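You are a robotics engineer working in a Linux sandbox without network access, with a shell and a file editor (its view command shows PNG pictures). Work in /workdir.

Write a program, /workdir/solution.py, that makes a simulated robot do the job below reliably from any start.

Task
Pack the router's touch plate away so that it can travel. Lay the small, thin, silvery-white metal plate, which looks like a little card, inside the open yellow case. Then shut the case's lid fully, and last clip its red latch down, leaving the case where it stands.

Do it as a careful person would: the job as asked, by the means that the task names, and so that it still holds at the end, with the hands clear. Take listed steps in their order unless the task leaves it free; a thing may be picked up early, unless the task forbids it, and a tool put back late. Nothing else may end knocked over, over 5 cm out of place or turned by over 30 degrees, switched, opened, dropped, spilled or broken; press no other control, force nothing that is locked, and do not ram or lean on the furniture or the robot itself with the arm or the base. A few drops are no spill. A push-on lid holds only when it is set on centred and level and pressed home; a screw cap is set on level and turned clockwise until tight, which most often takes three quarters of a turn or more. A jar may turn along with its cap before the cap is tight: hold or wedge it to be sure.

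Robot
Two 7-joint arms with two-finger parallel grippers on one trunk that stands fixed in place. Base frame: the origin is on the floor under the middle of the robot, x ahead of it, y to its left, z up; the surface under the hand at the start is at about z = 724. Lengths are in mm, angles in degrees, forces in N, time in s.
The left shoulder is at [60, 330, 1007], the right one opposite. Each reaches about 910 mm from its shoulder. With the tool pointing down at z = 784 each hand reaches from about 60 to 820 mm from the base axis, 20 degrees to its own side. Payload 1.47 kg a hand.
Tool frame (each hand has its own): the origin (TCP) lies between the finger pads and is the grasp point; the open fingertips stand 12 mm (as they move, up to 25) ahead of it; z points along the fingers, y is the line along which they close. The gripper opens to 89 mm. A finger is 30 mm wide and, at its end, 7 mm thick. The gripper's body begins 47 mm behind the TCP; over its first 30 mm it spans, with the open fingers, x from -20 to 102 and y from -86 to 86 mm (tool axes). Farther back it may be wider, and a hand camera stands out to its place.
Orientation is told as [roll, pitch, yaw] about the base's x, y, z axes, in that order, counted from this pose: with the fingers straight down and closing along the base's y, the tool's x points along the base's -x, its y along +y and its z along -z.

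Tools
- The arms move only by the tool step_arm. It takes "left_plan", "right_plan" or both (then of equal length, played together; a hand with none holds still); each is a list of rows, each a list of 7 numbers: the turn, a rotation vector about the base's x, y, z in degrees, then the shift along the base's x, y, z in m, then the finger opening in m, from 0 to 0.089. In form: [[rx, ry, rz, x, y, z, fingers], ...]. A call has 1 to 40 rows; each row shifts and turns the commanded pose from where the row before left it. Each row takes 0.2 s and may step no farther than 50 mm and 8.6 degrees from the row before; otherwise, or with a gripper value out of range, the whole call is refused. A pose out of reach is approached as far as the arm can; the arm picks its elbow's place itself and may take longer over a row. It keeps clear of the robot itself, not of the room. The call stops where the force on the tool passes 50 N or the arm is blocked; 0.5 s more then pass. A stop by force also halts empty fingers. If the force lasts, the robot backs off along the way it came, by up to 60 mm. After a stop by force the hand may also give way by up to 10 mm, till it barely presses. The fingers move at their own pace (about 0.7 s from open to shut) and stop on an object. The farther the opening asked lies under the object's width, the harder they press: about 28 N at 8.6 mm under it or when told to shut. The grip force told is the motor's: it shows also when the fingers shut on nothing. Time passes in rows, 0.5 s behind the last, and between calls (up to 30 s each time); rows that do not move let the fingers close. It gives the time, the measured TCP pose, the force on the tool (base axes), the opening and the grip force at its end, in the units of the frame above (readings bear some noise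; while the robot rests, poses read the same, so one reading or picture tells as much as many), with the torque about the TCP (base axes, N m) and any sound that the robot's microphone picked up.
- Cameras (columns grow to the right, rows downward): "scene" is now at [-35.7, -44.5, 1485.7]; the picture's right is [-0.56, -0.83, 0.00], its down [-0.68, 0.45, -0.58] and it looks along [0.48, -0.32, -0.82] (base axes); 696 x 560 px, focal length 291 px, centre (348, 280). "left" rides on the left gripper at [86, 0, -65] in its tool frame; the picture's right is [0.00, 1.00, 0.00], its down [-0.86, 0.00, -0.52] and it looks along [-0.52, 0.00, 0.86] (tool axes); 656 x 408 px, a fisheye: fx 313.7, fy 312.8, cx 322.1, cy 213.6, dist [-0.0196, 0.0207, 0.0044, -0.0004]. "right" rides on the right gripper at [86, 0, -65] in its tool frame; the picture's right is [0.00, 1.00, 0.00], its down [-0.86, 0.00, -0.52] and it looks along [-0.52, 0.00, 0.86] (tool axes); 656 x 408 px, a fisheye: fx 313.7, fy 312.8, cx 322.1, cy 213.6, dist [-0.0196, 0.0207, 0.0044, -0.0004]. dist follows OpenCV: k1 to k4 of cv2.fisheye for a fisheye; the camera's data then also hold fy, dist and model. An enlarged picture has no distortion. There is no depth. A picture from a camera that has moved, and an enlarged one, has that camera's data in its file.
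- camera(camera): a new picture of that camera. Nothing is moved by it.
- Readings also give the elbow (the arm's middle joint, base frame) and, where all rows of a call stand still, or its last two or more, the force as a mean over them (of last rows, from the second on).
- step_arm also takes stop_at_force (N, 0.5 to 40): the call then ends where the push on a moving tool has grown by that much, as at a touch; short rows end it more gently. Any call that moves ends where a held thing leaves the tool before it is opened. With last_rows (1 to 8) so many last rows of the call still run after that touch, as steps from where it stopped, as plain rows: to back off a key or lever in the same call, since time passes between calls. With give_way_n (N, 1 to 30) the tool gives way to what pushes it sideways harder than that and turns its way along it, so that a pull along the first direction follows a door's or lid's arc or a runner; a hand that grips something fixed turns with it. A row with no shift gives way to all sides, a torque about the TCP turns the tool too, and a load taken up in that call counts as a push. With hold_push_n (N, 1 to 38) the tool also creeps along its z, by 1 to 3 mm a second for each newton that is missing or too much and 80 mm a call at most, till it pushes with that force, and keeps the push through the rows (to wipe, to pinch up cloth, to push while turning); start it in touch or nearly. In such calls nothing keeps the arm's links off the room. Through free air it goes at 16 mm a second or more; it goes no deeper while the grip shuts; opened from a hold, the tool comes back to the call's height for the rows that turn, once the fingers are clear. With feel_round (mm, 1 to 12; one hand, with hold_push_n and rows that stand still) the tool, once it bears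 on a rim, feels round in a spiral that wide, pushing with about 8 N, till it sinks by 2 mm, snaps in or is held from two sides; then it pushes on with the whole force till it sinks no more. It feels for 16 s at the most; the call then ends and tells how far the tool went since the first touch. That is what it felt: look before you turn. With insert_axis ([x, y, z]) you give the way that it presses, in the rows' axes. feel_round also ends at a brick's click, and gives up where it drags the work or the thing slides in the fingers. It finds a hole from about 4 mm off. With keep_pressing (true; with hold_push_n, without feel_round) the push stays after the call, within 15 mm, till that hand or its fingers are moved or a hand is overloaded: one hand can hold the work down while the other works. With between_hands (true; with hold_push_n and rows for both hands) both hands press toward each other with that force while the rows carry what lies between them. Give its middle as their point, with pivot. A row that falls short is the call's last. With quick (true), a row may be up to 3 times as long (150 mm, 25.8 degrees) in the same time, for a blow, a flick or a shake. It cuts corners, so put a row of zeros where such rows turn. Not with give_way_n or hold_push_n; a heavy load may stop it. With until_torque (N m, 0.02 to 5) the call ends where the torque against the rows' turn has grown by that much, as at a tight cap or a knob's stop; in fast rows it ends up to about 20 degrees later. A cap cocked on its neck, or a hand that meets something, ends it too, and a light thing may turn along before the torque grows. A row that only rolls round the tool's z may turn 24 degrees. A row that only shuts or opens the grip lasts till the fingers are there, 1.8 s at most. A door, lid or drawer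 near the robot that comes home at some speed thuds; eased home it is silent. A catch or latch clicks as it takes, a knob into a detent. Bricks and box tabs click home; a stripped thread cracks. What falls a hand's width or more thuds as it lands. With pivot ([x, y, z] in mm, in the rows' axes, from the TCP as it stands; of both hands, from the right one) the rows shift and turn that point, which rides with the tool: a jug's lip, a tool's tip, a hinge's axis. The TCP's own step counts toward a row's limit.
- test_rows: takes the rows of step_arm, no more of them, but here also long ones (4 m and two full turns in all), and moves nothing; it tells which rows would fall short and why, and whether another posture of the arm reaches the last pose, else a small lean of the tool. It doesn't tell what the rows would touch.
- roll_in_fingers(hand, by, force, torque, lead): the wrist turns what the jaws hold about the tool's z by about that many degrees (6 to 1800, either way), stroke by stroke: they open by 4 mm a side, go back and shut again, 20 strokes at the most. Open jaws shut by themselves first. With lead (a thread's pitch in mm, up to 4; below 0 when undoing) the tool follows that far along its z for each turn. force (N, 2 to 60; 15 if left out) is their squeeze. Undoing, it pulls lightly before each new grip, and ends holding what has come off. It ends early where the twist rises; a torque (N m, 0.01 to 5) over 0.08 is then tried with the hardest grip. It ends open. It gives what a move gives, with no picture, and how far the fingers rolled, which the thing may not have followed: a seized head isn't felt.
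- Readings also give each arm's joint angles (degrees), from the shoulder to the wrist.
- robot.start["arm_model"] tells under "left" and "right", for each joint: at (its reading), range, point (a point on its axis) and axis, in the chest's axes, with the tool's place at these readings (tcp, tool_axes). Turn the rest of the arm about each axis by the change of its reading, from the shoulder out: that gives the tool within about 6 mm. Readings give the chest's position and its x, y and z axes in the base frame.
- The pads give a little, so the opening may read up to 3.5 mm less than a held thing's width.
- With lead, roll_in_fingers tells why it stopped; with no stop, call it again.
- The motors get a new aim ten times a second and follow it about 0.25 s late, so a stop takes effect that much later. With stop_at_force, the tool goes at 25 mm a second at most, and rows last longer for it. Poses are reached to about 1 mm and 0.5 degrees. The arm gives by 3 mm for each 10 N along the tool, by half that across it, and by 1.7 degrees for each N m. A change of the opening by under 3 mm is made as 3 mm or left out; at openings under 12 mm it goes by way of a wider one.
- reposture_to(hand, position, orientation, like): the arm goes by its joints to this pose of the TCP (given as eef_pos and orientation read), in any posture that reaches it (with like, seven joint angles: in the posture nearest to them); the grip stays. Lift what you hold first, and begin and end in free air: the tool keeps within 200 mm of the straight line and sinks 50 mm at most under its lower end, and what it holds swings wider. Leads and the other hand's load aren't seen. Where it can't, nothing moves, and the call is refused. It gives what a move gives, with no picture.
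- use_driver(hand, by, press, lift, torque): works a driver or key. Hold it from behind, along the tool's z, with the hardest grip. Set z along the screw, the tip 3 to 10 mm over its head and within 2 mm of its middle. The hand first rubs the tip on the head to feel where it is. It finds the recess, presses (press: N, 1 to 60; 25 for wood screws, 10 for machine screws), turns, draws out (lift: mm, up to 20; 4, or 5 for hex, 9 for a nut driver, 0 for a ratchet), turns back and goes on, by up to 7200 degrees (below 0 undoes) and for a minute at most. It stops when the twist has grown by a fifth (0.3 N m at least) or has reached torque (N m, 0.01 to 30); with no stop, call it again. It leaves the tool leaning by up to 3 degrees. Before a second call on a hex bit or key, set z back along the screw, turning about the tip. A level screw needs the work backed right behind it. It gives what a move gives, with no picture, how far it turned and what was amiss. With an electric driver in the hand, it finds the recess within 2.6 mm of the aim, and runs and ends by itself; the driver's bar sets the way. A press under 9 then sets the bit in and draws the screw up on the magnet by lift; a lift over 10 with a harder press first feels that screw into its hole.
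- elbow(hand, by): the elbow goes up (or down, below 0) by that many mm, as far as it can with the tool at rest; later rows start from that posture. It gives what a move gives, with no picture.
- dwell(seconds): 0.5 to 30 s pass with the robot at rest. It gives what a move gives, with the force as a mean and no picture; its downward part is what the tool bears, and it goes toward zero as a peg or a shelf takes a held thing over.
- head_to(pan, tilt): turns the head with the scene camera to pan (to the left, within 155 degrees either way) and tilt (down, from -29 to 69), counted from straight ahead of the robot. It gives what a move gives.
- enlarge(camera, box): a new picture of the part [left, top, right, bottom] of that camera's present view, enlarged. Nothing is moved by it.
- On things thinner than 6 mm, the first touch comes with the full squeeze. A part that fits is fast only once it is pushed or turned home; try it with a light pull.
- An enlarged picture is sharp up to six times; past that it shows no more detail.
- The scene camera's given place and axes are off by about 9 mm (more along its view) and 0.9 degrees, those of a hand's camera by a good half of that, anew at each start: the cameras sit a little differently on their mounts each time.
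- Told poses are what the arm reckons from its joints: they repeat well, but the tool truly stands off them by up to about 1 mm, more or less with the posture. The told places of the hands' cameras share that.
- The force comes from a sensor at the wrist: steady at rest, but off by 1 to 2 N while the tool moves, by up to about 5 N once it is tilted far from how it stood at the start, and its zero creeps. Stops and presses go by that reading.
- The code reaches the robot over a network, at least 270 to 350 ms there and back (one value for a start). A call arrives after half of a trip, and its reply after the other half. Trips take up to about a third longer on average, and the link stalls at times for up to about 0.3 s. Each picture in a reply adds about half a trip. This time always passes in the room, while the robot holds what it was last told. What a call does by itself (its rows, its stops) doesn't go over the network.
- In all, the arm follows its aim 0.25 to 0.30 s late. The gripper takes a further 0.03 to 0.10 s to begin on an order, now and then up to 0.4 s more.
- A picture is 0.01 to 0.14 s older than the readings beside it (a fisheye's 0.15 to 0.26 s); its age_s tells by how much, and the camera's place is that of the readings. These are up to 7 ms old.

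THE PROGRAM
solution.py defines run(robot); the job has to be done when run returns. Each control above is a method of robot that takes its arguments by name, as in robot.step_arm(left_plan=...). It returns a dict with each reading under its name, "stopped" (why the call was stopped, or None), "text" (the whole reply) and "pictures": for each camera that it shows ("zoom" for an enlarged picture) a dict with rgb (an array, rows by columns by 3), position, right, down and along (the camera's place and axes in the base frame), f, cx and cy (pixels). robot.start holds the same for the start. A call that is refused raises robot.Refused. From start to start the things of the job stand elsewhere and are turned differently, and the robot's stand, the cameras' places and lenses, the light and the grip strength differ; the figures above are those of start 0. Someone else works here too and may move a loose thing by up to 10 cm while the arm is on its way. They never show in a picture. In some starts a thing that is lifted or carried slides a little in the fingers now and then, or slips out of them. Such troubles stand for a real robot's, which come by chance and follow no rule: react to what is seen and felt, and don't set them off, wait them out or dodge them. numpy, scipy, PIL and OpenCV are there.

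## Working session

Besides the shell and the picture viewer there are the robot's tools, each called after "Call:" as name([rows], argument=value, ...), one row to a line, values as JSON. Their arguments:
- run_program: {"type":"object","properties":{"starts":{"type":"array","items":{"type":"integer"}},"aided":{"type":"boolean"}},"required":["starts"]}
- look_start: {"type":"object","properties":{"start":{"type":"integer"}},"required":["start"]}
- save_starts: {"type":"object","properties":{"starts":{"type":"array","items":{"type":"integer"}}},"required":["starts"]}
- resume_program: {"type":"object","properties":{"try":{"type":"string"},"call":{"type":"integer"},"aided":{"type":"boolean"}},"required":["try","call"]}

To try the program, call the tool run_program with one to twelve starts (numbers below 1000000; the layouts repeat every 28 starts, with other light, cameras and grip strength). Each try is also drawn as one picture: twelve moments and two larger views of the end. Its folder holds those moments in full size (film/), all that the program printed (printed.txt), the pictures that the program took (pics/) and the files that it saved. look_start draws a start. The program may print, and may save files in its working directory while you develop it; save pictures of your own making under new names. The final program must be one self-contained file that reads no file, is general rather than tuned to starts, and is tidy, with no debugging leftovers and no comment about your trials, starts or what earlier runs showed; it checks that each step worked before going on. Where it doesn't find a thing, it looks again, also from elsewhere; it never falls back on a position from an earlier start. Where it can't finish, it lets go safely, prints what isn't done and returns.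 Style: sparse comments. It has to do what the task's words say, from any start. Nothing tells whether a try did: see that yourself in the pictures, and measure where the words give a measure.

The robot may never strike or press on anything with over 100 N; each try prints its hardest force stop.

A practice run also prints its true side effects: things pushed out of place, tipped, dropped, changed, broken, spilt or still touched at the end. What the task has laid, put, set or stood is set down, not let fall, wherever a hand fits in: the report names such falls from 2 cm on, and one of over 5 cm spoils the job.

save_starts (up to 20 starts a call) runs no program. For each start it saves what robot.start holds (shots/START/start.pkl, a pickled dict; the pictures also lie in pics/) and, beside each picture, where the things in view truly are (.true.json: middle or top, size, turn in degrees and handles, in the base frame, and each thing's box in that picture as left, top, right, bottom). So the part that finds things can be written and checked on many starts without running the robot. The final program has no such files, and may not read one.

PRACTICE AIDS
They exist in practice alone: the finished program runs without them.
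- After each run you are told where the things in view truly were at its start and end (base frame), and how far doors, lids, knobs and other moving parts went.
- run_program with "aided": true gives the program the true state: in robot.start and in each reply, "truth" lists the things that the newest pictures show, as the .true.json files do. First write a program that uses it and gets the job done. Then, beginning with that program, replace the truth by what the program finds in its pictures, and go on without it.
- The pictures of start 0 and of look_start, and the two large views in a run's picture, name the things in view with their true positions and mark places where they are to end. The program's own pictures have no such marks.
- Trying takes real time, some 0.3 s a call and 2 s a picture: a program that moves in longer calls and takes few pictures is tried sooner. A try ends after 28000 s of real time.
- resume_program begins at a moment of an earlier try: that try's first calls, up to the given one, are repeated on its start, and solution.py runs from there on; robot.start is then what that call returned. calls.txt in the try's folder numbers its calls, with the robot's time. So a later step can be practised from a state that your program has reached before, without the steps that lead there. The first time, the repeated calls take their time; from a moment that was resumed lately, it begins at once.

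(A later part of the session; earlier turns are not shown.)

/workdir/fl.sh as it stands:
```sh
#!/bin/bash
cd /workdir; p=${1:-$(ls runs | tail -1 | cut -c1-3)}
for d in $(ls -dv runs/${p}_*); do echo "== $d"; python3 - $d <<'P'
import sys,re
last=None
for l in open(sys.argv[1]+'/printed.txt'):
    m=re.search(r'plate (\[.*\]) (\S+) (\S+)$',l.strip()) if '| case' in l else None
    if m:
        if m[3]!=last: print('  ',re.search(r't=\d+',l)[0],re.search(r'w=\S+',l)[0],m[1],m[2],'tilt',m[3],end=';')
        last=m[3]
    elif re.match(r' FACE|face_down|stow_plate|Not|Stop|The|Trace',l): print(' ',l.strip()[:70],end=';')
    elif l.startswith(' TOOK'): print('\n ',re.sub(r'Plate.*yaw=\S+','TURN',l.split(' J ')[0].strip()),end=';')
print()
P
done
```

```bash
cd /workdir; cat dev/p2.py; sed -n 1,260p dev/p3.py
```

```text
def tip_length(opening):
    """How far the fingertips stand ahead of the TCP."""
    return np.interp(opening, [0, 25, 40, 60, 89], [24.5, 24.9, 24.4, 20.8, 12])


def hand_spheres(opening):
    """The gripper, camera and wrist as (x, y, z, radius) in the tool frame; the fingertips come first."""
    half, tip = opening / 2, tip_length(opening)
    pairs = [(8, half + 4, tip - 7, 7), (-8, half + 4, tip - 7, 7), (7, half + 7, tip - 22, 10),
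             (-7, half + 7, tip - 22, 10), (0, half + 5, tip - 44, 15), (0, 25 + 0.85 * half, -43, 15),
             (0, 42 + 0.72 * half, -50 - 0.35 * half, 16), (0, 26, -78, 33), (0, 18, -112, 43),
             (-34, 10, -105, 30), (86, 6, -73, 27)]
    singles = [(55, 0, -100, 24), (0, 0, -160, 50), (0, 0, -205, 52)]
    return np.array([(x, s * y, z, r) for x, y, z, r in pairs for s in (-1, 1)] + singles)


def box_distance(points, low, high):
    beyond = np.maximum(np.subtract(low, points), points - high)
    return np.linalg.norm(np.maximum(beyond, 0), axis=-1) + np.minimum(beyond.max(-1), 0)


def case_distance(case, lid, points):
    local = case.local(points)
    on_lid = (local - HINGE) @ turn(Y, lid).T
    hollow = box_distance(local, (-72, -57, 3), (72, 57, 999))
    parts = [np.maximum(box_distance(local, (-75, -60, 0), (75, 60, 63)), -hollow),
             box_distance(on_lid, (2, -60, 0), (153, 60, 36)), box_distance(on_lid, (22, -7, 36), (133, 7, 68))]
    if lid > 0:
        parts.append(box_distance(on_lid, (153, -17, 4), (199, 17, 22)))
    return np.min(parts, 0)


class Arm:
    """Kinematics for many postures at once."""

    def __init__(self, start, hand):
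        model = start["arm_model"][hand]
        chest, origin = np.array(start["chest axes"], float), np.array(start["chest position"], float)
        self.zero, self.limits = np.array(model["at"], float), np.array(model["range"], float)
        self.limits[3, 0] = 22  # the elbow is straight here
        self.points, self.tcp = (np.array(model[key]) @ chest + origin for key in ("point", "tcp"))
        self.axes = np.array(model["axis"]) @ chest
        self.axes /= np.linalg.norm(self.axes, axis=1, keepdims=True)
        self.tool = Rotation.from_matrix((np.array(model["tool_axes"]) @ chest).T).as_matrix()
        self.shoulder, self.side = self.points[0], np.sign(self.points[0, 1])
        self.bumps = []  # postures in which the arm ran into something

    def forward(self, joints):
        rotation, shift, points, axes = np.tile(np.eye(3), (len(joints), 1, 1)), 0, [], []
        for point, axis, angles in zip(self.points, self.axes, (joints - self.zero).T):
            points.append(rotation @ point + shift)
            axes.append(rotation @ axis)
            rotation = rotation @ turn(axis, angles)
            shift = points[-1] - rotation @ point
        return rotation @ self.tcp + shift, rotation @ self.tool, np.stack(points, 1), np.stack(axes, 1)

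    def solve(self, positions, rotations, joints, rounds):
        """Postures near the given ones with the elbow kept on top, and how far they miss in mm."""
        for _ in range(rounds):
            tcp, tool, points, axes = self.forward(joints)
            error = np.c_[(positions - tcp) / 300, np.cross(tool, rotations, axis=1).sum(2) / 2]
            jacobian = np.dstack([np.cross(axes, tcp[:, None] - points) / 300, axes])
            normal = jacobian @ jacobian.transpose(0, 2, 1) + np.diag([1e-3, 1e-3, 0.02, 1e-3, 1e-3, 1e-3, 1e-3])
            step = np.degrees(np.linalg.solve(normal, jacobian @ error[..., None])[..., 0])
            joints = (joints + step / np.maximum(1, abs(step).max(1, keepdims=True) / 25)).clip(*self.limits.T)
        return joints, 300 * np.linalg.norm(error, axis=1)

    def upright(self, positions, rotations):
        """The plain elbow-up postures for poses with the tool straight down."""
        bearing, heading = azimuth(positions - self.shoulder), azimuth(rotations[:, :, 0])
        joints = np.tile([0.0, -50, 0, 140, 0, 90, 0], (len(positions), 1))
        joints[:, 0], joints[:, 6] = -self.side * bearing, self.side * wrap(heading - bearing)
        return self.solve(positions, rotations, joints, 10)[0]

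    def spheres(self, joints, opening):
        tcp, tool, points, _ = self.forward(joints)
        hand, along = hand_spheres(opening), np.linspace(0, 1, 5)[:, None]
        links = [points[:, [a]] * (1 - along) + points[:, [b]] * along for a, b in ((0, 3), (3, 5))]
        centres = np.concatenate([tcp[:, None] + hand[:, :3] @ tool.transpose(0, 2, 1), *links], 1)
        return centres, np.r_[hand[:, 3], np.full(6, 70), 62, 58, 58, 58]

    def gate(self, position, rotation):
        """A pose high and near the shoulder from which to reach out to the given one."""
        bearing = (position - self.shoulder) * [1, 1, 0]
        place = self.shoulder * [1, 1, 0] + GATE_RADIUS * bearing / np.linalg.norm(bearing) + TRAVEL_HEIGHT * Z
        twist = rotation @ DOWN
        return place, turn(Z, np.degrees(np.arctan2(twist[1, 0] - twist[0, 1], twist[0, 0] + twist[1, 1]))) @ DOWN

    def lookout(self, spot, twist):
        """A pose high over a spot, or as near to it as is easy."""
        bearing, reach = azimuth(spot - self.shoulder), np.linalg.norm((spot - self.shoulder)[:2])
        place = self.shoulder * [1, 1, 0] + turn(Z, bearing) @ [np.clip(reach, 250, 560), 0, TRAVEL_HEIGHT]
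        return place, turn(Z, bearing + 180 + twist) @ DOWN

    def way_in(self, position, rotation, lid, standoff=70):
        """The gate, a pose overhead, and a pose a little back along the tool."""
        height = TABLE + (325 if lid > 10 else 225)
        back = position - np.clip(height - position[2], 0, standoff) * rotation[:, 2]
        over = np.r_[back[:2], max(back[2], height)]
        wrist = over - 247 * rotation[:, 2] - self.shoulder
        over[:2] -= wrist[:2] * max(0, 1 - np.sqrt(max(680 ** 2 - wrist[2] ** 2, 1)) / np.linalg.norm(wrist[:2]))
        return [self.gate(over, rotation), (over, rotation), (back, rotation)]


def way_costs(arm, ways, opening, case, lids, clutter, others, joints, nearness):
    """What each way costs in strain and nearness (inf: impassable), and the postures at its poses."""
    positions, rotations = (np.array([[pose[i] for pose in way] for way in ways]) for i in (0, 1))
    lids = np.broadcast_to(lids, positions.shape[1])
    joints = arm.upright(positions[:, 0], rotations[:, 0]) if joints is None else np.tile(joints, (len(ways), 1))
    costs, postures = np.zeros(len(ways)), [joints.copy()]
    right_bound = min(case.origin[1] - 290, -360)  # the extractor's pipe stands past the right end of the bench
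    for k in range(len(lids) - 1):
        live = np.flatnonzero(np.isfinite(costs))
        if not len(live):
            break
        shift = positions[live, k + 1] - positions[live, k]
        spin = Rotation.from_matrix(rotations[live, k + 1] @ rotations[live, k].transpose(0, 2, 1)).as_rotvec()
        length = np.maximum(np.linalg.norm(shift, axis=1), 150 * np.linalg.norm(spin, axis=1))
        worst, steps = np.zeros(len(live)), int(length.max() / 30) + 1
        for t in np.arange(1, steps + 1) / steps:
            rotation = Rotation.from_rotvec(t * spin).as_matrix() @ rotations[live, k]
            posture, miss = arm.solve(positions[live, k] + t * shift, rotation, joints[live], 5)
            centres, radii = arm.spheres(posture, opening)
            gap = case_distance(case, lids[k] + t * (lids[k + 1] - lids[k]), centres) - radii
            gap[:, :8] += nearness  # how much closer the fingers may come
            apart = np.linalg.norm(centres[:, 12:, None] - others[:, :3], axis=-1) - radii[12:, None] - others[:, 3]
            gap, apart = gap.min(1), apart.min((1, 2))
            slack = np.minimum(posture - arm.limits[:, 0], arm.limits[:, 1] - posture).min(1)
            swing = abs(posture - joints[live]).max(1)
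            low, busy = (TABLE + 115 - centres[..., 2] + radii).clip(1) / 40, clutter.at(centres)
            outboard = ((right_bound - centres[..., 1] + radii) * (centres[..., 0] > 350)).clip(0).max(1)
            cost = (3 * np.exp(-gap / 8) + 3 * np.exp(-apart / 25) + 4 * np.exp(-slack / 8) + (swing / 30) ** 2
                    + 0.5 * (low.clip(0, 1) * busy)[:, :12].sum(1) + 2 * (low ** 2 * (busy + 0.1))[:, 12:].sum(1)
                    + outboard / 4 + sum(30 * np.exp(-abs(posture - bump)[:, :6].max(1) / 20) for bump in arm.bumps))
            cost[(miss > 2) | (gap < 0) | (apart < 0) | (slack < 3)] = np.inf
            worst, joints[live] = np.maximum(worst, cost), posture
        costs[live] += worst + length / 400
        postures.append(joints.copy())
    return costs, np.stack(postures, 1)


def pinch_pose(place, yaw, opening):
    """The hand upright with its fingertips at a place."""
    return place + tip_length(opening) * Z, turn(Z, yaw) @ DOWN


def carry_way(case, start, width, detour, early, place, yaw):
    """Level from a pose, by a halt outside the case, till past its rim; then down onto a place (case frame)."""
    end, height = case.at(place), start[0][2] - tip_length(width)
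    heading = azimuth(-start[1][:, 0])
    swing = wrap(case.yaw + yaw - heading)
    if detour is None:
        early = max(0, 1 - 130 / max(np.linalg.norm((end - start[0])[:2]), 1))
        halt = start[0] + early * (end - start[0])
    else:
        halt = case.at(detour)
    line = np.linspace(end, halt, 60)
    clear = case.contains(line[:, None] + OUTLINE * [1.3, 2.1, 1] @ turn(Z, heading + swing).T).all(1)
    brink = line[max(clear.cumprod().sum() - 1, 0)]
    places = [np.r_[brink[:2], height], np.r_[end[:2], min(height, end[2] + 30)], end]
    return ([start, pinch_pose(np.r_[halt[:2], height], heading + early * swing, width)]
            + [pinch_pose(place, heading + swing, width) for place in places])


def turning_way(plate, twist):
    """Poses that stand the plate on edge, pinched by its ends at a corner of the fingers; then those that tip it on."""
    upright = turn(Z, plate.yaw + twist) @ DOWN

    def pose(lean, ahead, height, opening):
        rotation = upright @ turn(Y, lean)
        return plate.place + ahead * upright[:, 0] + height * Z - rotation @ [15, 0, tip_length(opening)], rotation

    swing = [pose(lean, 6, height, PLATE_LENGTH) for lean, height in ((-32, 10), (0, 25), (35, 33), (68, 38), (68, 27))]
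    sweep = [pose(68, 6, 65, PLATE_LENGTH)] + [pose(0, *place, 0) for place in ((55, 45), (55, 14), (18, 14))]
    return [pose(-32, 6, 0, END_OPENING)] + swing, sweep


def edge_pose(case, lid, side, facing, lean):
    """The hand astride the lid's front edge, beside the latch."""
    rotation = case.axes @ turn(Y, -lid) @ turn(Z, side * lean) @ turn(Y, 90) @ turn(Z, facing) @ DOWN
    return case.on_lid([151, side * 39, 18.5], lid), rotation


def handle_pose(case, lid, facing, pitch, lean):
    """The hand on the lid's handle, its fingers closing across the bar."""
    rotation = case.axes @ turn(Y, -lid) @ turn(X, lean) @ turn(Y, pitch) @ turn(Z, facing) @ DOWN
    return case.on_lid([98, 0, 60.5], lid) - 14 * rotation[:, 2], rotation


def poke_pose(case, point, twist, pitch, lean):
    """The shut hand leaning away from the case, the foremost corner of its fingers at a point (case frame)."""
    outward = case.axes @ turn(Z, 180 if point[0] > 0 else 0)
    rotation = outward @ turn(X, lean) @ turn(Y, -pitch) @ turn(Z, twist) @ DOWN
    corners = [[x, side * y, z] for x in (-15, 15) for side in (-1, 1) for y, z in ((7, 24.5), (14, 14.5))] @ rotation.T
    return case.at(point) - np.average(corners, 0, np.exp(corners @ outward[:, 0])), rotation


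class Setback(Exception):
    """A step did not go as planned."""


def other(hand):
    return HANDS[hand == "left"]


def cheapest(plans):
    return sorted(plans, key=lambda plan: plan.cost)


class Hands:
    """Moves the arms; each goes out from its parking place through a gate and comes back through one."""

    def __init__(self, robot):
        self.robot, self.reading = robot, robot.start
        self.arms = {hand: Arm(robot.start, hand) for hand in HANDS}
        self.opening = dict.fromkeys(HANDS, 89.0)
        self.out, self.clicked = [], False

    def read(self, hand, key):
        return np.array(self.reading[f"{hand}_{key}"], float)

    def pose(self, hand):
        angles = Rotation.from_euler("xyz", self.read(hand, "orientation"), degrees=True)
        return self.read(hand, "eef_pos"), angles.as_matrix() @ DOWN

    def obstacles(self, hand, joints=None):
        """An arm and the head's mast as spheres."""
        joints = self.read(hand, "joint angles") if joints is None else joints
        centres, radii = self.arms[hand].spheres(joints[None], 0)
        return np.vstack([np.c_[centres[0], radii][12:], MAST])

    def row(self, hand, shift=(0, 0, 0), spin=(0, 0, 0)):
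        return np.r_[spin, np.divide(shift, 1000), self.opening[hand] / 1000].tolist()

    def rows(self, hand, way, step):
        rows, (position, rotation) = [], self.pose(hand)
        for goal, aim in way:
            spin = Rotation.from_matrix(aim @ rotation.T).as_rotvec(degrees=True)
            count = int(max(np.linalg.norm(goal - position), 5 * np.linalg.norm(spin)) / step) + 1
            rows += count * [self.row(hand, (goal - position) / count, spin / count)]
            position, rotation = goal, aim
        return rows

    def play(self, plans, **options):
        """Returns why the rows were stopped, if they were."""
        for first in range(0, max(map(len, plans.values())), 40):
            batch = {hand + "_plan": rows[first:first + 40] for hand, rows in plans.items()}
            self.reading = self.robot.step_arm(**batch, **options)
            self.clicked |= "click" in str(self.reading.get("heard"))
            if self.reading["stopped"]:
                return self.reading["stopped"]
        return None

    def move(self, hand, way, step=30, **options):
        stopped = self.play({hand: self.rows(hand, way, step)}, **options)
        if "left the tool" in str(stopped):
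            raise Setback("what was held has slipped from the fingers")
        if np.linalg.norm(self.pose(hand)[0] - way[-1][0]) > 8:
            self.arms[hand].bumps.append(self.read(hand, "joint angles"))
            raise Setback(stopped or f"the {hand} hand fell short")

    def creep(self, hand, way):
        self.move(hand, way, 5, stop_at_force=7)

    def touch_down(self, hand, pose, early=7):
        """Lowers the hand till it touches, which should be at the pose or at most `early` mm over it."""
        position, rotation = pose
        if not any(self.play({hand: self.rows(hand, [(position + height * Z, rotation)], step)}, stop_at_force=force)
                   for height, step, force in ((7, 5, 6), (-12, 1, 3))):
            raise Setback("nothing was felt under the hand")
        if self.pose(hand)[0][2] > position[2] + early:
            raise Setback("the hand did not get down")

    def fingers(self, hand, opening):
        self.opening[hand] = opening
        self.play({hand: 2 * [self.row(hand)]})

    def holds(self, hand, width):
        return -4 < self.read(hand, "grip_width") - width < 3.5

    def grasp(self, hand, width, rise=0.0):
        """Shuts the fingers slowly, rising by that share of what their tips come forward; returns whether they hold."""
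        rows, back = [], -self.pose(hand)[1][:, 2]
        for opening in np.linspace(self.opening[hand], width - 12, 9)[1:]:
            growth = tip_length(max(opening, width)) - tip_length(max(self.opening[hand], width))
            self.opening[hand] = opening
            rows.append(self.row(hand, rise * growth * back))
        return not self.play({hand: rows}) and self.holds(hand, width)

    def swing(self, hand, pose):
        joints = self.arms[hand].upright(pose[0][None], pose[1][None])[0]
        angles = Rotation.from_matrix(pose[1] @ DOWN).as_euler("xyz", degrees=True)
        try:
            self.reading = self.robot.reposture_to(hand=hand, position=pose[0].tolist(),
                                                   orientation=angles.tolist(), like=joints.tolist())
        except self.robot.Refused as refusal:
            raise Setback(refusal) from refusal
        if self.reading["stopped"]:
            raise Setback(self.reading["stopped"])

    def in_reach(self, hand, way):
        reply = self.robot.test_rows(**{hand + "_plan": self.rows(hand, way, 200)[:40]})
        return not any("fall short" in key for key in reply)

    def go_out(self, hand, gate):
        self.out.append(hand)
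        self.swing(hand, gate)

    def park(self, hand):
        arm = self.arms[hand]
        place = arm.shoulder * [1, 1, 0] + turn(Z, 45 * arm.side) @ [GATE_RADIUS, 0, TRAVEL_HEIGHT]
        self.swing(hand, (place, turn(Z, -60 * arm.side) @ DOWN))
        self.out = [h for h in self.out if h != hand]
        if self.opening[hand] < 89:
            self.fingers(hand, 89)

    def enter(self, plans, opening):
        """Takes a hand to the start of the first plan that its arm can follow."""
        for plan in plans[:8]:
            with suppress(Setback):
                self.go_out(plan.hand, plan.way[0])
                if self.in_reach(plan.hand, plan.way[1:]):
                    break
            self.park(plan.hand)
        else:
            raise Setback("no way there is in reach")
        self.opening[plan.hand] = opening
        self.move(plan.hand, plan.way[1:3])
        return plan


class Job:
    def __init__(self, robot):
        self.robot, self.hands, self.tracker = robot, Hands(robot), CaseTracker()
        self.views, self.clutter, self.case_seen = [], None, False
        self.last_seen, self.doubts, self.retakes = [], [], 0
        self.tumbled, self.face_down, self.turnings_left = False, False, 6

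    @property
    def case(self):
        return self.tracker.case

    def look(self):
        self.views = [View(name, self.robot.camera(camera=name)["pictures"][name]) for name in CAMERAS]
        self.case_seen = self.tracker.update(self.views)

    def looks(self, spots=()):
        """Looks from the parking places, then from over one spot after another; yields the views that are new."""
        self.look()
        views = self.views
        self.clutter = Clutter(views)
        yield views
        for spot, twist in itertools.product([*spots, *LOOKOUTS], (0, 110, -110)):
            hand = HANDS[int(spot[1] < 0)]
            arm = self.hands.arms[hand]
            pose = arm.lookout(spot, twist)
            if not self.case_seen:
                self.robot.head_to(pan=float(azimuth(spot)), tilt=58)
            with suppress(Setback):
                self.hands.go_out(hand, arm.gate(*pose))
                self.hands.move(hand, [pose])
            self.look()
            self.withdraw()
            views = views + [self.views[CAMERAS.index(hand)]]
            self.clutter = Clutter(views)
            yield views[-1:]

    def find_case(self):
        if not any(self.case_seen for _ in self.looks()):
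            raise Setback("the case is not to be seen")

    def case_moved(self, before):
        """Looks again, which also refines the estimate."""
        self.look()
        return (np.linalg.norm(self.case.origin - before.origin) > 12
                or abs(self.case.yaw - before.yaw) > 6 or abs(self.case.lid - before.lid) > 8)

    def check_case(self, before):
        if self.case_moved(before):
            raise Setback("the case has been moved")

    def plans(self, hands, options, build, opening, lids=None, joints=None, others=None, nearness=0):
        found = []
        for hand in hands:
            arm = self.hands.arms[hand]
            ways = [build(arm, *option) for option in options]
            costs, postures = way_costs(arm, ways, opening, self.case, self.case.lid if lids is None else lids,
                                        self.clutter, self.hands.obstacles(other(hand), others), joints, nearness)
            found += [Plan(costs[i], hand, options[i], ways[i], postures[i]) for i in np.flatnonzero(costs < np.inf)]
        return cheapest(found)

    def retreat(self, hand):
        """Backs out along the tool, goes up, round the lid if need be, and parks."""
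        hands, lid = self.hands, self.case.lid if self.case else LID_OPEN
        position, rotation = hands.pose(hand)

        def build(arm, standoff, aside):
            back = arm.way_in(position, rotation, lid, standoff)[2]
            gate, over, via = arm.way_in(back[0] + aside, rotation, lid, 0)
            return [(position, rotation), back, via, over, gate]

        plans = self.plans([hand], RETREATS, build, hands.opening[hand], joints=hands.read(hand, "joint angles"),
                           nearness=6) if self.case else []
        plans = cheapest(p._replace(cost=p.cost - p.option[0] / 10 + 2 * any(p.option[1])) for p in plans)
        way = plans[0].way if plans else build(hands.arms[hand], *RETREATS[0])
        if hands.play({hand: hands.rows(hand, way[1:2], 15)}):
            raise Setback(f"the {hand} hand is caught")
        hands.move(hand, way[2:])
        hands.park(hand)

    def withdraw(self):
        for hand in 3 * self.hands.out[::-1]:
            with suppress(Setback):
                if hand in self.hands.out:
                    self.retreat(hand)
        if self.hands.out:
            raise Setback("a hand cannot be drawn back")

    def plates_near(self, place, span):
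        return merge_sightings(sight_plates(self.views, place, span, 1.5, self.case), self.case)

    def find_plate(self):
        def belief(plate):
            return (plate.evidence + 0.1 * any(np.linalg.norm(plate.place - p) < 110 for p in self.last_seen)
                    - 0.2 * sum(np.linalg.norm(plate.place - p) < 20 for p in self.doubts))

        sightings, best = [], None
        for views in self.looks(self.last_seen + ([self.case.origin] if self.case else [])):
            if self.case:
                sightings += sight_plates(views, AREA.mean(1), 1200, 2.0, self.case)
                best = max(merge_sightings(sightings, self.case), key=belief, default=None)
                if best and belief(best) > 0.36:
                    break
        if best is None or belief(best) < 0.1:
            raise Setback("the plate is not to be seen" if self.case else "the case is not to be seen")
        self.clutter.leave_out(best)
        return best

    def close_in(self, hand, plate, pose_at):
        """Comes down to the pose that `pose_at` gives for the plate, checking on the way that nothing has moved."""
        case = self.case
        for height, trust in ((45, 1), (12, 0.5)):
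            self.check_case(case)
            near = self.plates_near(plate.place, 300)
            same = [p for p in near if p.evidence > 0.08 and np.linalg.norm(p.place - plate.place) < 15
                    and abs(wrap(p.yaw - plate.yaw, 180)) < 15]
            if same:
                plate = Plate(plate.evidence + same[0].evidence, plate.place + trust * (same[0].place - plate.place),
                              plate.yaw + trust * wrap(same[0].yaw - plate.yaw, 180))
            if plate.evidence < 0.4 or (near and not same and near[0].evidence > 0.3):
                self.doubts.append(plate.place)
                raise Setback("the plate is not where it was seen")
            position, rotation = pose_at(plate)
            self.hands.creep(hand, [(position + height * Z, rotation)])
        self.hands.touch_down(hand, pose_at(plate))
```

```bash
cd /workdir; sed -n 260,600p dev/p3.py; cat dev/dbg.py dev/x_force.py
```

```text
        self.hands.touch_down(hand, pose_at(plate))
        return plate

    def lifted(self, pose):
        """The plate is carried no higher than it must be, in case it slips."""
        return pose[0] + (15 if self.case.contains(pose[0]) and not self.face_down else 72) * Z, pose[1]

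    def clear_places(self, spots):
        """Ways in which the plate could lie on bare table."""
        spots = [np.array([*spot, self.case.origin[2]]) for spot in spots]
        return [Plate(1, spot, yaw) for spot in spots for yaw in range(0, 180, 30)
                if self.clutter.at(level_grid(spot, 100, 0, 10)).max() < 0.2
                and case_distance(self.case, self.case.lid, spot + 100 * Z) > 100]

    def carries(self, hand, start, joints, width, places=()):
        """Ways to one of the places, else into the case, else to where the other hand can go on."""
        def ways(options):
            return self.plans([hand], options, lambda arm, *option: carry_way(self.case, start, width, *option),
                              width + RELEASE, joints=joints) if options else []

        def relays(places):
            twists = next(twists for across, _, twists in PINCHES if across == width)
            plans = ways([(None, 0, self.case.local(place), yaw + twist - self.case.yaw)
                          for _, place, yaw in places for twist in twists])
            return cheapest(p._replace(cost=100 + p.cost + np.linalg.norm(p.option[2]) / 30) for p in plans)

        return (relays(places) or ways(CARRIES)
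                or relays([p for p in self.clear_places(HANDOVER_SPOTS) if np.linalg.norm((p.place - start[0])[:2]) > 80]))

    def picks(self, plate):
        """Plans for the best kind of pinch that can take the plate and carry it on."""
        def build(arm, width, opening, twist):
            grip = pinch_pose(plate.place, plate.yaw + twist, opening)
            return arm.way_in(*grip, self.case.lid, 110) + [grip]

        for width, opening, twists in PINCHES:
            picks = []
            for pick in self.plans(HANDS, [(width, opening, twist) for twist in twists], build, opening):
                lifted = self.lifted(pinch_pose(plate.place, plate.yaw + pick.option[2], width))
                onward = self.carries(pick.hand, lifted, pick.joints[2], width)
                picks += [pick._replace(cost=pick.cost + plan.cost) for plan in onward[:1]]
            if picks:
                return cheapest(picks)
        return []

    def drag(self, plate):
        """Slides a plate under the shut fingertips to where it can be pinched; False if there is no way."""
        case, inside = self.case, self.case.contains(plate.place)
        outline = plate.place + 30 * Z + OUTLINE @ turn(Z, plate.yaw).T

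        def room(shift):
            return case_distance(case, case.lid, outline + shift).min()

        def pose_at(plate, offset, twist):
            return pinch_pose(plate.place + turn(Z, plate.yaw) @ offset, plate.yaw + twist, 0)

        if inside:
            shifts = [case.at([depth, 0, CASE_FLOOR]) - plate.place for depth in (12, 25, 0)]
        else:
            shifts = [turn(Z, angle) @ (length * X) for length in (45, 80) for angle in range(0, 360, 30)]
            shifts = [shift for shift in shifts if min(room(t * shift) for t in (0.2, 0.5, 1)) > min(room(0), 5) - 1]
            shifts.sort(key=lambda shift: 150 * self.clutter.at(outline + shift).mean() - min(room(shift), 70))
        for shift in shifts:
            def build(arm, *option):
                start = pose_at(plate, *option)
                return arm.way_in(*start, case.lid, 110) + [start, (start[0] + shift, start[1])]

            if self.picks(plate._replace(place=plate.place + shift)):
                plans = self.plans(HANDS, DRAGS, build, 0)
                if plans:
                    break
        else:
            return False
        plan = self.hands.enter(cheapest(p._replace(cost=p.cost + np.hypot(*p.option[0][:2]) / 20) for p in plans), 0)
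        self.close_in(plan.hand, plate, lambda plate: pose_at(plate, *plan.option))
        self.last_seen = [plate.place + shift]
        count = int(np.linalg.norm(shift) / 3) + 1
        rows = 3 * [self.hands.row(plan.hand)] + count * [self.hands.row(plan.hand, shift / count)]
        self.hands.play({plan.hand: rows}, hold_push_n=4)
        return True

    def topple(self, hand):
        """Passes a finger low over the spot between the open fingers, which lays flat a plate that stands on edge."""
        (position, rotation), opening = self.hands.pose(hand), self.hands.opening[hand]

        def build(arm, side):
            return [(position + 15 * Z + side * way * rotation[:, 1], rotation) for way in (0, opening / 2 + 16)]

        plans = self.plans([hand], [(-1,), (1,)], build, opening, joints=self.hands.read(hand, "joint angles"))
        if plans:
            self.hands.creep(hand, plans[0].way)

    def shows_underside(self, hand, plate):
        """The last view from above and one of the plate in the fingers have to agree on it."""
        above = self.views[CAMERAS.index(hand)]
        close = View(hand, self.robot.camera(camera=hand)["pictures"][hand])
        close.fix = above.fix
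        held = plate._replace(place=np.r_[self.hands.pose(hand)[0][:2], plate.place[2]])
        return all([face_is_plain(above, plate), face_is_plain(close, held)])

    def turnings(self, plates):
        """Plans to turn the plate over, for those of its places that leave room for the hand to lean low."""
        def build(arm, plate, twist):
            swing, sweep = turning_way(plate, twist)
            return arm.way_in(*swing[0], self.case.lid, 110) + swing + sweep

        options = [(plate, twist) for plate in plates for twist in (90, 270)]
        return [plan for plan in self.plans(HANDS, options, build, END_OPENING) if plan.cost < 60] if options else []

    def turn_over(self, plate, plans):
        hands = self.hands
        self.face_down, self.turnings_left = False, self.turnings_left - 1
        _, hand, (_, twist), *_ = hands.enter(plans, END_OPENING)
        plate = self.close_in(hand, plate, lambda plate: turning_way(plate, twist)[0][0])
        swing, sweep = turning_way(plate, twist)
        self.last_seen = [plate.place]
        try:
            if not hands.grasp(hand, PLATE_LENGTH, 0.9):
                raise Setback("the fingers missed the plate")
            hands.move(hand, swing[1:-1], 20)
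            hands.touch_down(hand, swing[-1], 18)
        finally:
            hands.fingers(hand, END_OPENING)
        hands.move(hand, sweep[:2], 20)
        hands.fingers(hand, 0)
        hands.creep(hand, sweep[2:])

    def stow_plate(self):
        """A plate that has fallen is taken up again, turned right side up and laid down properly."""
        hands, plate = self.hands, self.find_plate()
        turnings = self.turnings([plate] if self.face_down else [])
        if turnings:
            self.turn_over(plate, turnings)
            return False
        inside, picks = self.case.contains(plate.place), self.picks(plate)
        self.retakes += inside
        if not picks and self.retakes <= 5 and self.drag(plate):
            return False
        if inside and plate.evidence > 0.2 and (not picks or self.retakes > 5):
            print("The plate fell into the case and could not be laid down again; it is left lying there.")
            return True
        if not picks:
            self.doubts.append(plate.place)
            raise Setback("the plate is out of reach")
        width, opening, _ = picks[0].option
        pick = hands.enter(picks, opening)
        plate = self.close_in(pick.hand, plate, lambda p: pinch_pose(p.place, p.yaw + pick.option[2], opening))
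        floor = hands.pose(pick.hand)[0][2] - tip_length(opening)
        if not hands.grasp(pick.hand, width, 0.7):
            empty = hands.read(pick.hand, "grip_width") < width - 10
            self.doubts.append(plate.place)
            hands.fingers(pick.hand, opening)
            if empty:
                self.topple(pick.hand)
            raise Setback("the fingers missed the plate")
        self.doubts = []
        if not inside:
            self.tracker.felt_table(floor)
        self.face_down = self.tumbled and self.turnings_left > 0 and self.shows_underside(pick.hand, plate)
        if self.face_down and self.turnings([plate]):
            hands.fingers(pick.hand, opening)
            return False
        self.turnings_left -= self.face_down
        turnings = self.turnings(self.clear_places(TURNING_SPOTS) if self.face_down else [])
        self.carry(pick.hand, width, [plan.option[0] for plan in turnings])
        hands.play({pick.hand: 8 * [hands.row(pick.hand, 14 * Z)]})
        self.look()
        return any(p.evidence > 0.1 and self.case.contains(p.place) for p in self.plates_near(self.case.origin, 240))

    def carry(self, hand, width, places):
        """Takes the held plate away and lays it down. If that fails, it is put back."""
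        hands, home = self.hands, self.hands.pose(hand)
        trail = [self.lifted(home)]
        try:
            for _ in range(3):
                case = self.case
                plans = self.carries(hand, trail[-1], hands.read(hand, "joint angles"), width, places)
                plan = next((plan for plan in plans[:12] if hands.in_reach(hand, plan.way)), None)
                if plan is None:
                    raise Setback("no way for the plate is in reach")
                hands.move(hand, plan.way[:1], 10)
                hands.move(hand, plan.way[1:2], 20)
                trail.append(plan.way[1])
                if not self.case_moved(case):
                    break
            else:
                raise Setback("the case keeps moving")
            *onward, down = carry_way(self.case, plan.way[0], width, *plan.option)[2:]
            hands.move(hand, onward, 22)
            hands.touch_down(hand, down, 18)
            if not hands.holds(hand, width):
                raise Setback("the plate has slipped from the fingers")
        except Setback:
            if hands.holds(hand, width):
                position, rotation = hands.pose(hand)
                hands.move(hand, [(np.r_[position[:2], trail[0][0][2]], rotation)] + trail[::-1], 20)
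                hands.touch_down(hand, home, 18)
            else:
                self.tumbled, self.face_down = True, False
            raise
        finally:
            hands.fingers(hand, width + RELEASE)
            self.last_seen = [np.r_[hands.pose(hand)[0][:2], TABLE]]

    def shut_lid(self):
        """Turns the lid to where it stays up by itself or, from there, eases it shut by its handle."""
        hands = self.hands
        self.find_case()
        case = self.case
        if case.lid < 3:
            return True
        edge, handle = (edge_pose, EDGE_GRIPS, 35.0), (handle_pose, HANDLE_GRIPS, 14.0)
        stages = [(edge, LID_BALANCED), (handle, LID_BALANCED)] if case.lid > 85 else [(handle, 0), (edge, 40)]
        for (grip, options, width), goal in stages:
            arc = np.linspace(case.lid, goal, 4).tolist()

            def build(arm, *option):
                poses = [grip(case, lid, *option) for lid in arc]
                return arm.way_in(*poses[0], arc[0]) + poses + arm.way_in(*poses[-1], goal)[::-1]

            plans = self.plans(HANDS, options, build, width + 28, 3 * arc[:1] + arc + 3 * arc[-1:], nearness=6)
            if plans:
                break
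        plan = hands.enter(plans, width + 28)
        self.check_case(case)
        case = self.case
        hands.creep(plan.hand, [grip(case, case.lid, *plan.option)])
        try:
            if not hands.grasp(plan.hand, width):
                raise Setback("the fingers missed the lid")
            easing = goal + np.array([5, 3.5, 2.5, 1.8, 1.2, 0.6, 0, -0.5])
            angles = np.r_[np.arange(case.lid - 2, goal + 6, -2.5), easing]
            hands.move(plan.hand, [grip(case, lid, *plan.option) for lid in angles], 20)
            self.tracker.turned_lid(goal)
        finally:
            hands.fingers(plan.hand, width + 28)
        return False

    def clip_latch(self):
        """One hand backs the case while the other folds the latch down; then both press till it clicks."""
        hands = self.hands
        self.find_case()
        case = self.case
        if case.lid > 3:
            return self.shut_lid()

        def pokes(hand, points, others=None):
            def build(arm, *option):
                poses = [poke_pose(self.case, point, *option) for point in points]
                return arm.way_in(*poses[0], 0) + poses + arm.way_in(*poses[-1], 0)[:0:-1]

            return cheapest(plan._replace(cost=plan.cost + abs(plan.option[0]) / 30)
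                            for plan in self.plans([hand], POKES, build, 0, 0, others=others, nearness=6))

        backs = [back._replace(cost=back.cost + push.cost) for hand in HANDS for back in pokes(hand, [BACKSTOP])[:24:2]
                 for push in pokes(other(hand), FOLD[::2] + FOLD[-1:], back.joints[3])[:1]]
        back = hands.enter(cheapest(backs), 0)
        self.check_case(case)
        hands.creep(back.hand, [poke_pose(self.case, BACKSTOP, *back.option)])
        push = hands.enter(pokes(other(back.hand), FOLD[::2] + FOLD[-1:]), 0)
        self.check_case(case)
        hands.clicked = False
        fold = [poke_pose(self.case, point, *push.option) for point in FOLD]
        hands.creep(push.hand, fold[:1])
        hands.move(push.hand, fold[1:], 4, stop_at_force=20)
        return self.squeeze(back.hand, push.hand)

    def squeeze(self, back, push):
        hands, along = self.hands, self.case.axes[:, 0]

        def close(distance, rows):
            return hands.play({hand: rows * [hands.row(hand, sign * distance / rows * along)] + [hands.row(hand)]
                               for hand, sign in ((back, 1), (push, -1))})

        start = {hand: hands.read(hand, "force") for hand in HANDS}
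        travel = 0.0
        try:
            while not hands.clicked and travel < 40:
                force = max(np.linalg.norm(hands.read(hand, "force") - start[hand]) for hand in HANDS)
                if force > 45:
                    break
                travel += 1.2
                if close(1.2, 1):
                    break
        finally:
            close(-travel - 6, 10)
        return hands.clicked

    def attempt(self, step, tries):
        for _ in range(tries):
            try:
                done = step()
            except (Setback, self.robot.Refused) as trouble:
                print(f"{step.__name__}: {trouble}")
                done = False
            self.withdraw()
            if done:
                return True
        return False


def run(robot):
    job = Job(robot)
    left_to_do = {"the plate is not in the case": (job.stow_plate, 20),
                  "the lid is not shut": (job.shut_lid, 8),
                  "the latch is not clipped": (job.clip_latch, 5)}
    try:
        job.tracker.update([View(name, robot.start["pictures"][name]) for name in CAMERAS])
        try:
            for hand in HANDS:
                job.hands.park(hand)
        except Setback:
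            for hand in HANDS[::-1]:
                job.hands.park(hand)
        for name, (step, tries) in list(left_to_do.items()):
            if not job.attempt(step, tries):
                break
            del left_to_do[name]
    except (Setback, robot.Refused) as trouble:
        print(f"Stopped: {trouble}")
    print("Not done: " + "; ".join(left_to_do) if left_to_do else "Done: plate in the case, lid shut, latch clipped.")


import time as _time
_run = run
def run(robot):
    np.set_printoptions(suppress=True, precision=1, linewidth=200)
    T = {}
    def note(res):
        for t in res.get('truth') or []: T[t['name']] = t
    note(robot.start)
    S = dict(robot.start)
    if 'arm_model' not in S: S['arm_model'] = ARM
    if any(c not in S.get('pictures', {}) for c in CAMERAS):
        S['pictures'] = {}
        for c in CAMERAS:
            r = robot.camera(camera=c); note(r); S['pictures'][c] = r['pictures'][c]
    class R:
        Refused = robot.Refused
        start = S
        def __getattr__(s, name):
            def f(**k):
                try: res = getattr(robot, name)(**k)
                except robot.Refused as e:
                    print('   REFUSED', name, str(e)[:200]); raise
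                note(res)
                if name == 'test_rows':
                    if any('fall short' in key for key in res): print('   test:', res['text'][:300].replace('\n', ' '))
                elif name not in ('camera', 'enlarge'):
                    hs = [h for h in HANDS if h + '_plan' in k or k.get('hand') == h]
                    print(f"   t={res['time_s']:.0f} {name[:4]}", *[f"{h[0]} p={res[h+'_eef_pos']} F={res[h+'_force']} w={res[h+'_grip_width']} J={np.round(res[h+'_joint angles']).astype(int).tolist()}" for h in hs], ('STOP ' + res['stopped'][:14] + ' ' + res['stopped'][30:75]) if res['stopped'] else '', res.get('heard') or '', state())
                return res
            return f
    def state():
        if 'yellow case' not in T: return ''
        c = T.get('yellow tool case', {})
        P = T.get('aluminium touch plate', {})
        now = f"| case {T['yellow case']['top']} {T['yellow case']['yaw']} tilt {c.get('tilt')} lid {T.get('tool case lid',{}).get('now')} latch {T.get('red case latch',{}).get('now')} plate {P.get('centre')} {P.get('yaw')} {P.get('tilt')}"
        if now == T.get('last'): return ''
        T['last'] = now
        return now
    u0 = CaseTracker.update
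    def update(s, views):
        t = _time.time(); r = u0(s, views); e = ''
        if r and 'yellow case' in T:
            c = T['yellow case']; e = np.r_[s.state[:2] - c['top'][:2], wrap(s.state[2] - c['yaw']), s.state[3] - T['tool case lid']['now']]
        print(' LOOK', r, s.state[:5], 'sd', np.sqrt(np.diag(s.cov))[:4], 'err', e, f'{_time.time()-t:.1f}s')
        return r
    CaseTracker.update = update
    global merge_sightings
    p0 = merge_sightings
    def merge_sightings(*a):
        r = p0(*a); u = []
        for x in r:
            if all(np.linalg.norm(x[1] - y[1]) > 20 for y in u): u.append(x)
        P = T.get('aluminium touch plate')
        print(' PLATES', [(round(float(e), 2), p[:2].round(1).tolist(), round(float(y))) for e, p, y in u[:3]], P and (P['centre'], P['yaw'], P.get('tilt')))
        return r
    e0 = Hands.enter
    def enter(s, plans, opening):
        print(' PLANS', len(plans), [(round(float(p.cost), 1), p.hand[0], p.option) for p in plans[:3]])
        r = e0(s, plans, opening); print(' TOOK', r.hand, r.option, 'J', r.joints[2].round().astype(int).tolist()); return r
    Hands.enter = enter
    t = _time.time(); _run(R()); print('real', round(_time.time() - t), 'cpu', round(_time.process_time()))
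    print('.' + ' ' * 1500 + '.')

_cf = Job.shows_underside; _ji = Job.__init__
def _init(s, r):
    _ji(s, r); s.tumbled = True; s.forced = 0; s.turnings_left = 9
def _check(s, hand, plate):
    r = _cf(s, hand, plate); print('face_down', r)
    return r or not s.forced
_to = Job.turn_over
def _turn(s, *a):
    _to(s, *a); s.forced = 1
Job.__init__ = _init; Job.shows_underside = _check; Job.turn_over = _turn
Job.shut_lid = Job.clip_latch = lambda s: True
```

```bash
cd /workdir; ls runs | tail -14; ./fl.sh 029
```

```text
025_start1010
025_start1011
026_start23
027_start0
027_start1002
027_start22
028_start0
028_start1002
029_start0
029_start1
029_start18
029_start23
029_start27
029_start7
== runs/029_start0
   t=7 w=88.9 [392.0, -34.0, 725.0] 38.0 tilt 0;
  TOOK left (25.0, 44, 0);  FACE 4.87 0.34 14.41 -7 229.0 0.0;  FACE 9.78 0.3 33.02 -5 199.0 0.0;  face_down False;
  TOOK left (TURN 270);   t=159 w=59.8 [326.0, -64.0, 758.0] 148.0 tilt 100;   t=164 w=75.9 [323.0, -62.0, 736.0] 149.0 tilt 90;   t=175 w=0.0 [330.0, -50.0, 725.0] 149.0 tilt 180;
  TOOK right (25.0, 44, 180);  FACE 0.61 0.37 1.66 11 225.0 0.0;  FACE 0.48 0.35 1.36 -2 195.0 0.0;  face_down True;
  TOOK right (25.0, 44, 0);  FACE 0.67 0.34 1.98 -17 223.0 0.0;  FACE 0.73 0.43 1.7 -3 158.0 0.0;  face_down True;
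  TOOK right (25.0, 44, 0);  FACE 0.63 0.38 1.65 -13 220.0 0.0;  FACE 0.8 0.43 1.86 -12 157.0 0.0;  face_down True;
  TOOK right (TURN 90);   t=504 w=59.8 [366.0, -6.0, 758.0] -180.0 tilt 80;   t=509 w=75.9 [368.0, -7.0, 736.0] 180.0 tilt 90;   t=520 w=0.0 [368.0, 6.0, 725.0] 180.0 tilt 0;
  TOOK right (25.0, 44, 0);  FACE 1.52 0.38 3.97 6 210.0 0.0;  FACE 6.17 0.51 11.99 6 138.0 0.0;  face_down False;
== runs/029_start1
   t=7 w=88.8 [322.0, -146.0, 725.0] -107.0 tilt 0;
  TOOK right (25.0, 44, 0);  FACE 4.44 0.17 26.28 8 228.0 0.0;  FACE 4.97 0.31 16.06 9 196.0 0.0;  face_down False;   t=78 w=24.8 [408.0, -22.0, 760.0] -58.0 tilt 1;   t=80 w=24.8 [407.0, -22.0, 736.0] -58.0 tilt 0;
== runs/029_start7
   t=7 w=88.8 [347.0, 283.0, 725.0] -96.0 tilt 0;
  TOOK left (25.0, 44, 180);  FACE 3.13 0.36 8.69 7 108.0 0.0;  FACE 1.4 0.41 3.38 7 78.0 0.0;  face_down False;
  TOOK right (TURN 270);   t=155 w=59.9 [445.0, -184.0, 755.0] 152.0 tilt 99;   t=156 w=59.9 [446.0, -184.0, 752.0] 152.0 tilt 100;   t=160 w=75.8 [442.0, -183.0, 736.0] 153.0 tilt 90;   t=171 w=0.0 [449.0, -170.0, 725.0] 153.0 tilt 180;
  TOOK left (25.0, 44, 0);  FACE 0.5 0.3 1.71 -18 130.0 0.0;  FACE 0.61 0.33 1.84 -3 128.0 0.0;  face_down True;
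  TOOK left (TURN 270);   t=320 w=59.9 [327.0, 117.0, 757.0] 150.0 tilt 80;   t=325 w=75.8 [337.0, 125.0, 725.0] 146.0 tilt 0;
  TOOK left (25.0, 44, 0);  FACE 1.65 0.34 4.8 -8 161.0 0.0;  FACE 3.22 0.36 8.9 -6 133.0 0.0;  face_down False;
== runs/029_start18
   t=8 w=88.8 [325.0, 227.0, 725.0] -136.0 tilt 0;
  TOOK left (25.0, 44, 180);  FACE 5.37 0.41 13.26 6 175.0 0.0;  FACE 2.66 0.44 6.03 6 125.0 0.0;  face_down False;  stow_plate: what was held has slipped from the fingers;
  TOOK left (25.0, 44, 0);  FACE 2.65 0.39 6.78 -8 190.0 0.0;  FACE 1.93 0.39 4.96 -8 146.0 0.0;  face_down False;
  TOOK left (TURN 90);   t=226 w=60.0 [329.0, 355.0, 757.0] 180.0 tilt 100;   t=232 w=76.0 [325.0, 355.0, 737.0] -179.0 tilt 90;   t=242 w=0.0 [325.0, 369.0, 725.0] -179.0 tilt 180;
  TOOK left (25.0, 44, 180);  FACE 0.53 0.32 1.68 17 225.0 0.0;  FACE 0.56 0.34 1.64 5 187.0 0.0;  face_down True;
  TOOK left (TURN 90);  stow_plate: the fingers missed the plate;
  TOOK left (25.0, 44, 180);  FACE 0.45 0.32 1.38 14 229.0 0.0;  FACE 0.66 0.4 1.63 15 200.0 0.0;  face_down True;  stow_plate: what was held has slipped from the fingers;
  TOOK left (25.0, 44, 180);  FACE 0.44 0.32 1.36 -16 221.0 0.0;  FACE 0.62 0.39 1.59 6 213.0 0.0;  face_down True;
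  TOOK left (25.0, 44, 0);  FACE 0.62 0.34 1.82 2 218.0 0.0;  FACE 0.66 0.35 1.89 -12 157.0 0.0;  face_down True;
  TOOK left (TURN 270);   t=661 w=60.0 [327.0, 237.0, 757.0] 148.0 tilt 79;   t=662 w=60.0 [329.0, 235.0, 754.0] 148.0 tilt 80;   t=666 w=76.0 [325.0, 239.0, 736.0] 149.0 tilt 90;   t=677 w=0.0 [332.0, 250.0, 725.0] 149.0 tilt 0;
  TOOK left (25.0, 44, 0);  FACE 4.55 0.38 12.11 -7 217.0 0.0;  FACE 5.16 0.4 13.0 -9 173.0 0.0;  face_down False;  stow_plate: what was held has slipped from the fingers;
  TOOK left ((0, -11, 3.0), 90);
  TOOK left (25.0, 44, 0);  FACE 5.11 0.44 11.61 -9 218.0 0.0;  FACE 5.02 0.58 8.72 -18 171.0 0.0;  face_down False;  stow_plate: what was held has slipped from the fingers;
  TOOK right ((0, -11, 3.0), 120);
  TOOK left (25.0, 44, 180);  FACE 3.13 0.39 7.93 9 122.0 0.0;  FACE 1.46 0.39 3.76 9 96.0 0.0;  face_down False;
== runs/029_start23
   t=7 w=88.8 [342.0, 47.0, 725.0] -88.0 tilt 0;
  TOOK left (25.0, 44, 0);  FACE 2.27 0.23 9.8 6 225.0 0.0;  FACE 13.37 0.32 42.24 7 166.0 0.0;  face_down False;
  TOOK right (TURN 90);   t=160 w=60.0 [398.0, 2.0, 763.0] -180.0 tilt 100;   t=166 w=76.0 [394.0, 11.0, 725.0] 179.0 tilt 180;
  TOOK left (25.0, 44, 0);  FACE 0.16 0.08 2.03 -18 254.0 0.95;  FACE 0.38 0.18 2.09 0 222.0 0.0;  face_down False;   t=250 w=14.4 [583.0, -95.0, 729.0] -98.0 tilt 0;  stow_plate: what was held has slipped from the fingers;
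  TOOK left ((0, 11, 3.0), 300);
  TOOK left ((-16, 11, 3.0), 300);
  TOOK left (25.0, 44, 0);  FACE 5.29 0.21 25.69 5 219.0 0.0;  FACE 6.69 0.55 12.19 6 138.0 0.0;  face_down False;
== runs/029_start27
   t=7 w=88.7 [348.0, -108.0, 725.0] -96.0 tilt 0;
  TOOK right (60.0, 76.0, 270);  FACE 1.27 0.55 2.3 8 189.0 0.0;  FACE 2.03 0.56 3.6 9 154.0 0.0;  face_down False;  stow_plate: what was held has slipped from the fingers;
  TOOK left (25.0, 44, 0);  FACE 6.53 0.44 14.77 -8 192.0 0.0;  FACE 6.81 0.39 17.29 -10 159.0 0.0;  face_down False;   t=147 w=13.7 [311.0, 54.0, 726.0] 115.0 tilt 1;   t=148 w=35.1 [311.0, 54.0, 725.0] 115.0 tilt 0;  stow_plate: what was held has slipped from the fingers;
  TOOK left (25.0, 44, 0);  FACE 4.23 0.42 10.06 -8 172.0 0.0;  FACE 6.09 0.38 16.23 -8 132.0 0.0;  face_down False;
  TOOK left (TURN 270);  stow_plate: the fingers missed the plate;
  TOOK left (25.0, 44, 0);  FACE 3.54 0.48 7.32 -8 175.0 0.0;  FACE 6.34 0.41 15.51 -10 155.0 0.0;  face_down False;
  TOOK left (TURN 270);   t=454 w=60.0 [322.0, 56.0, 755.0] 150.0 tilt 100;   t=459 w=76.0 [311.0, 46.0, 725.0] 151.0 tilt 0;
  TOOK left (25.0, 44, 0);  FACE 8.1 0.42 19.44 -8 221.0 0.0;  FACE 8.02 0.4 20.27 -7 202.0 0.0;  face_down False;   t=554 w=24.9 [458.0, -112.0, 759.0] 21.0 tilt 1;   t=559 w=24.9 [456.0, -113.0, 730.0] 21.0 tilt 0;
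```

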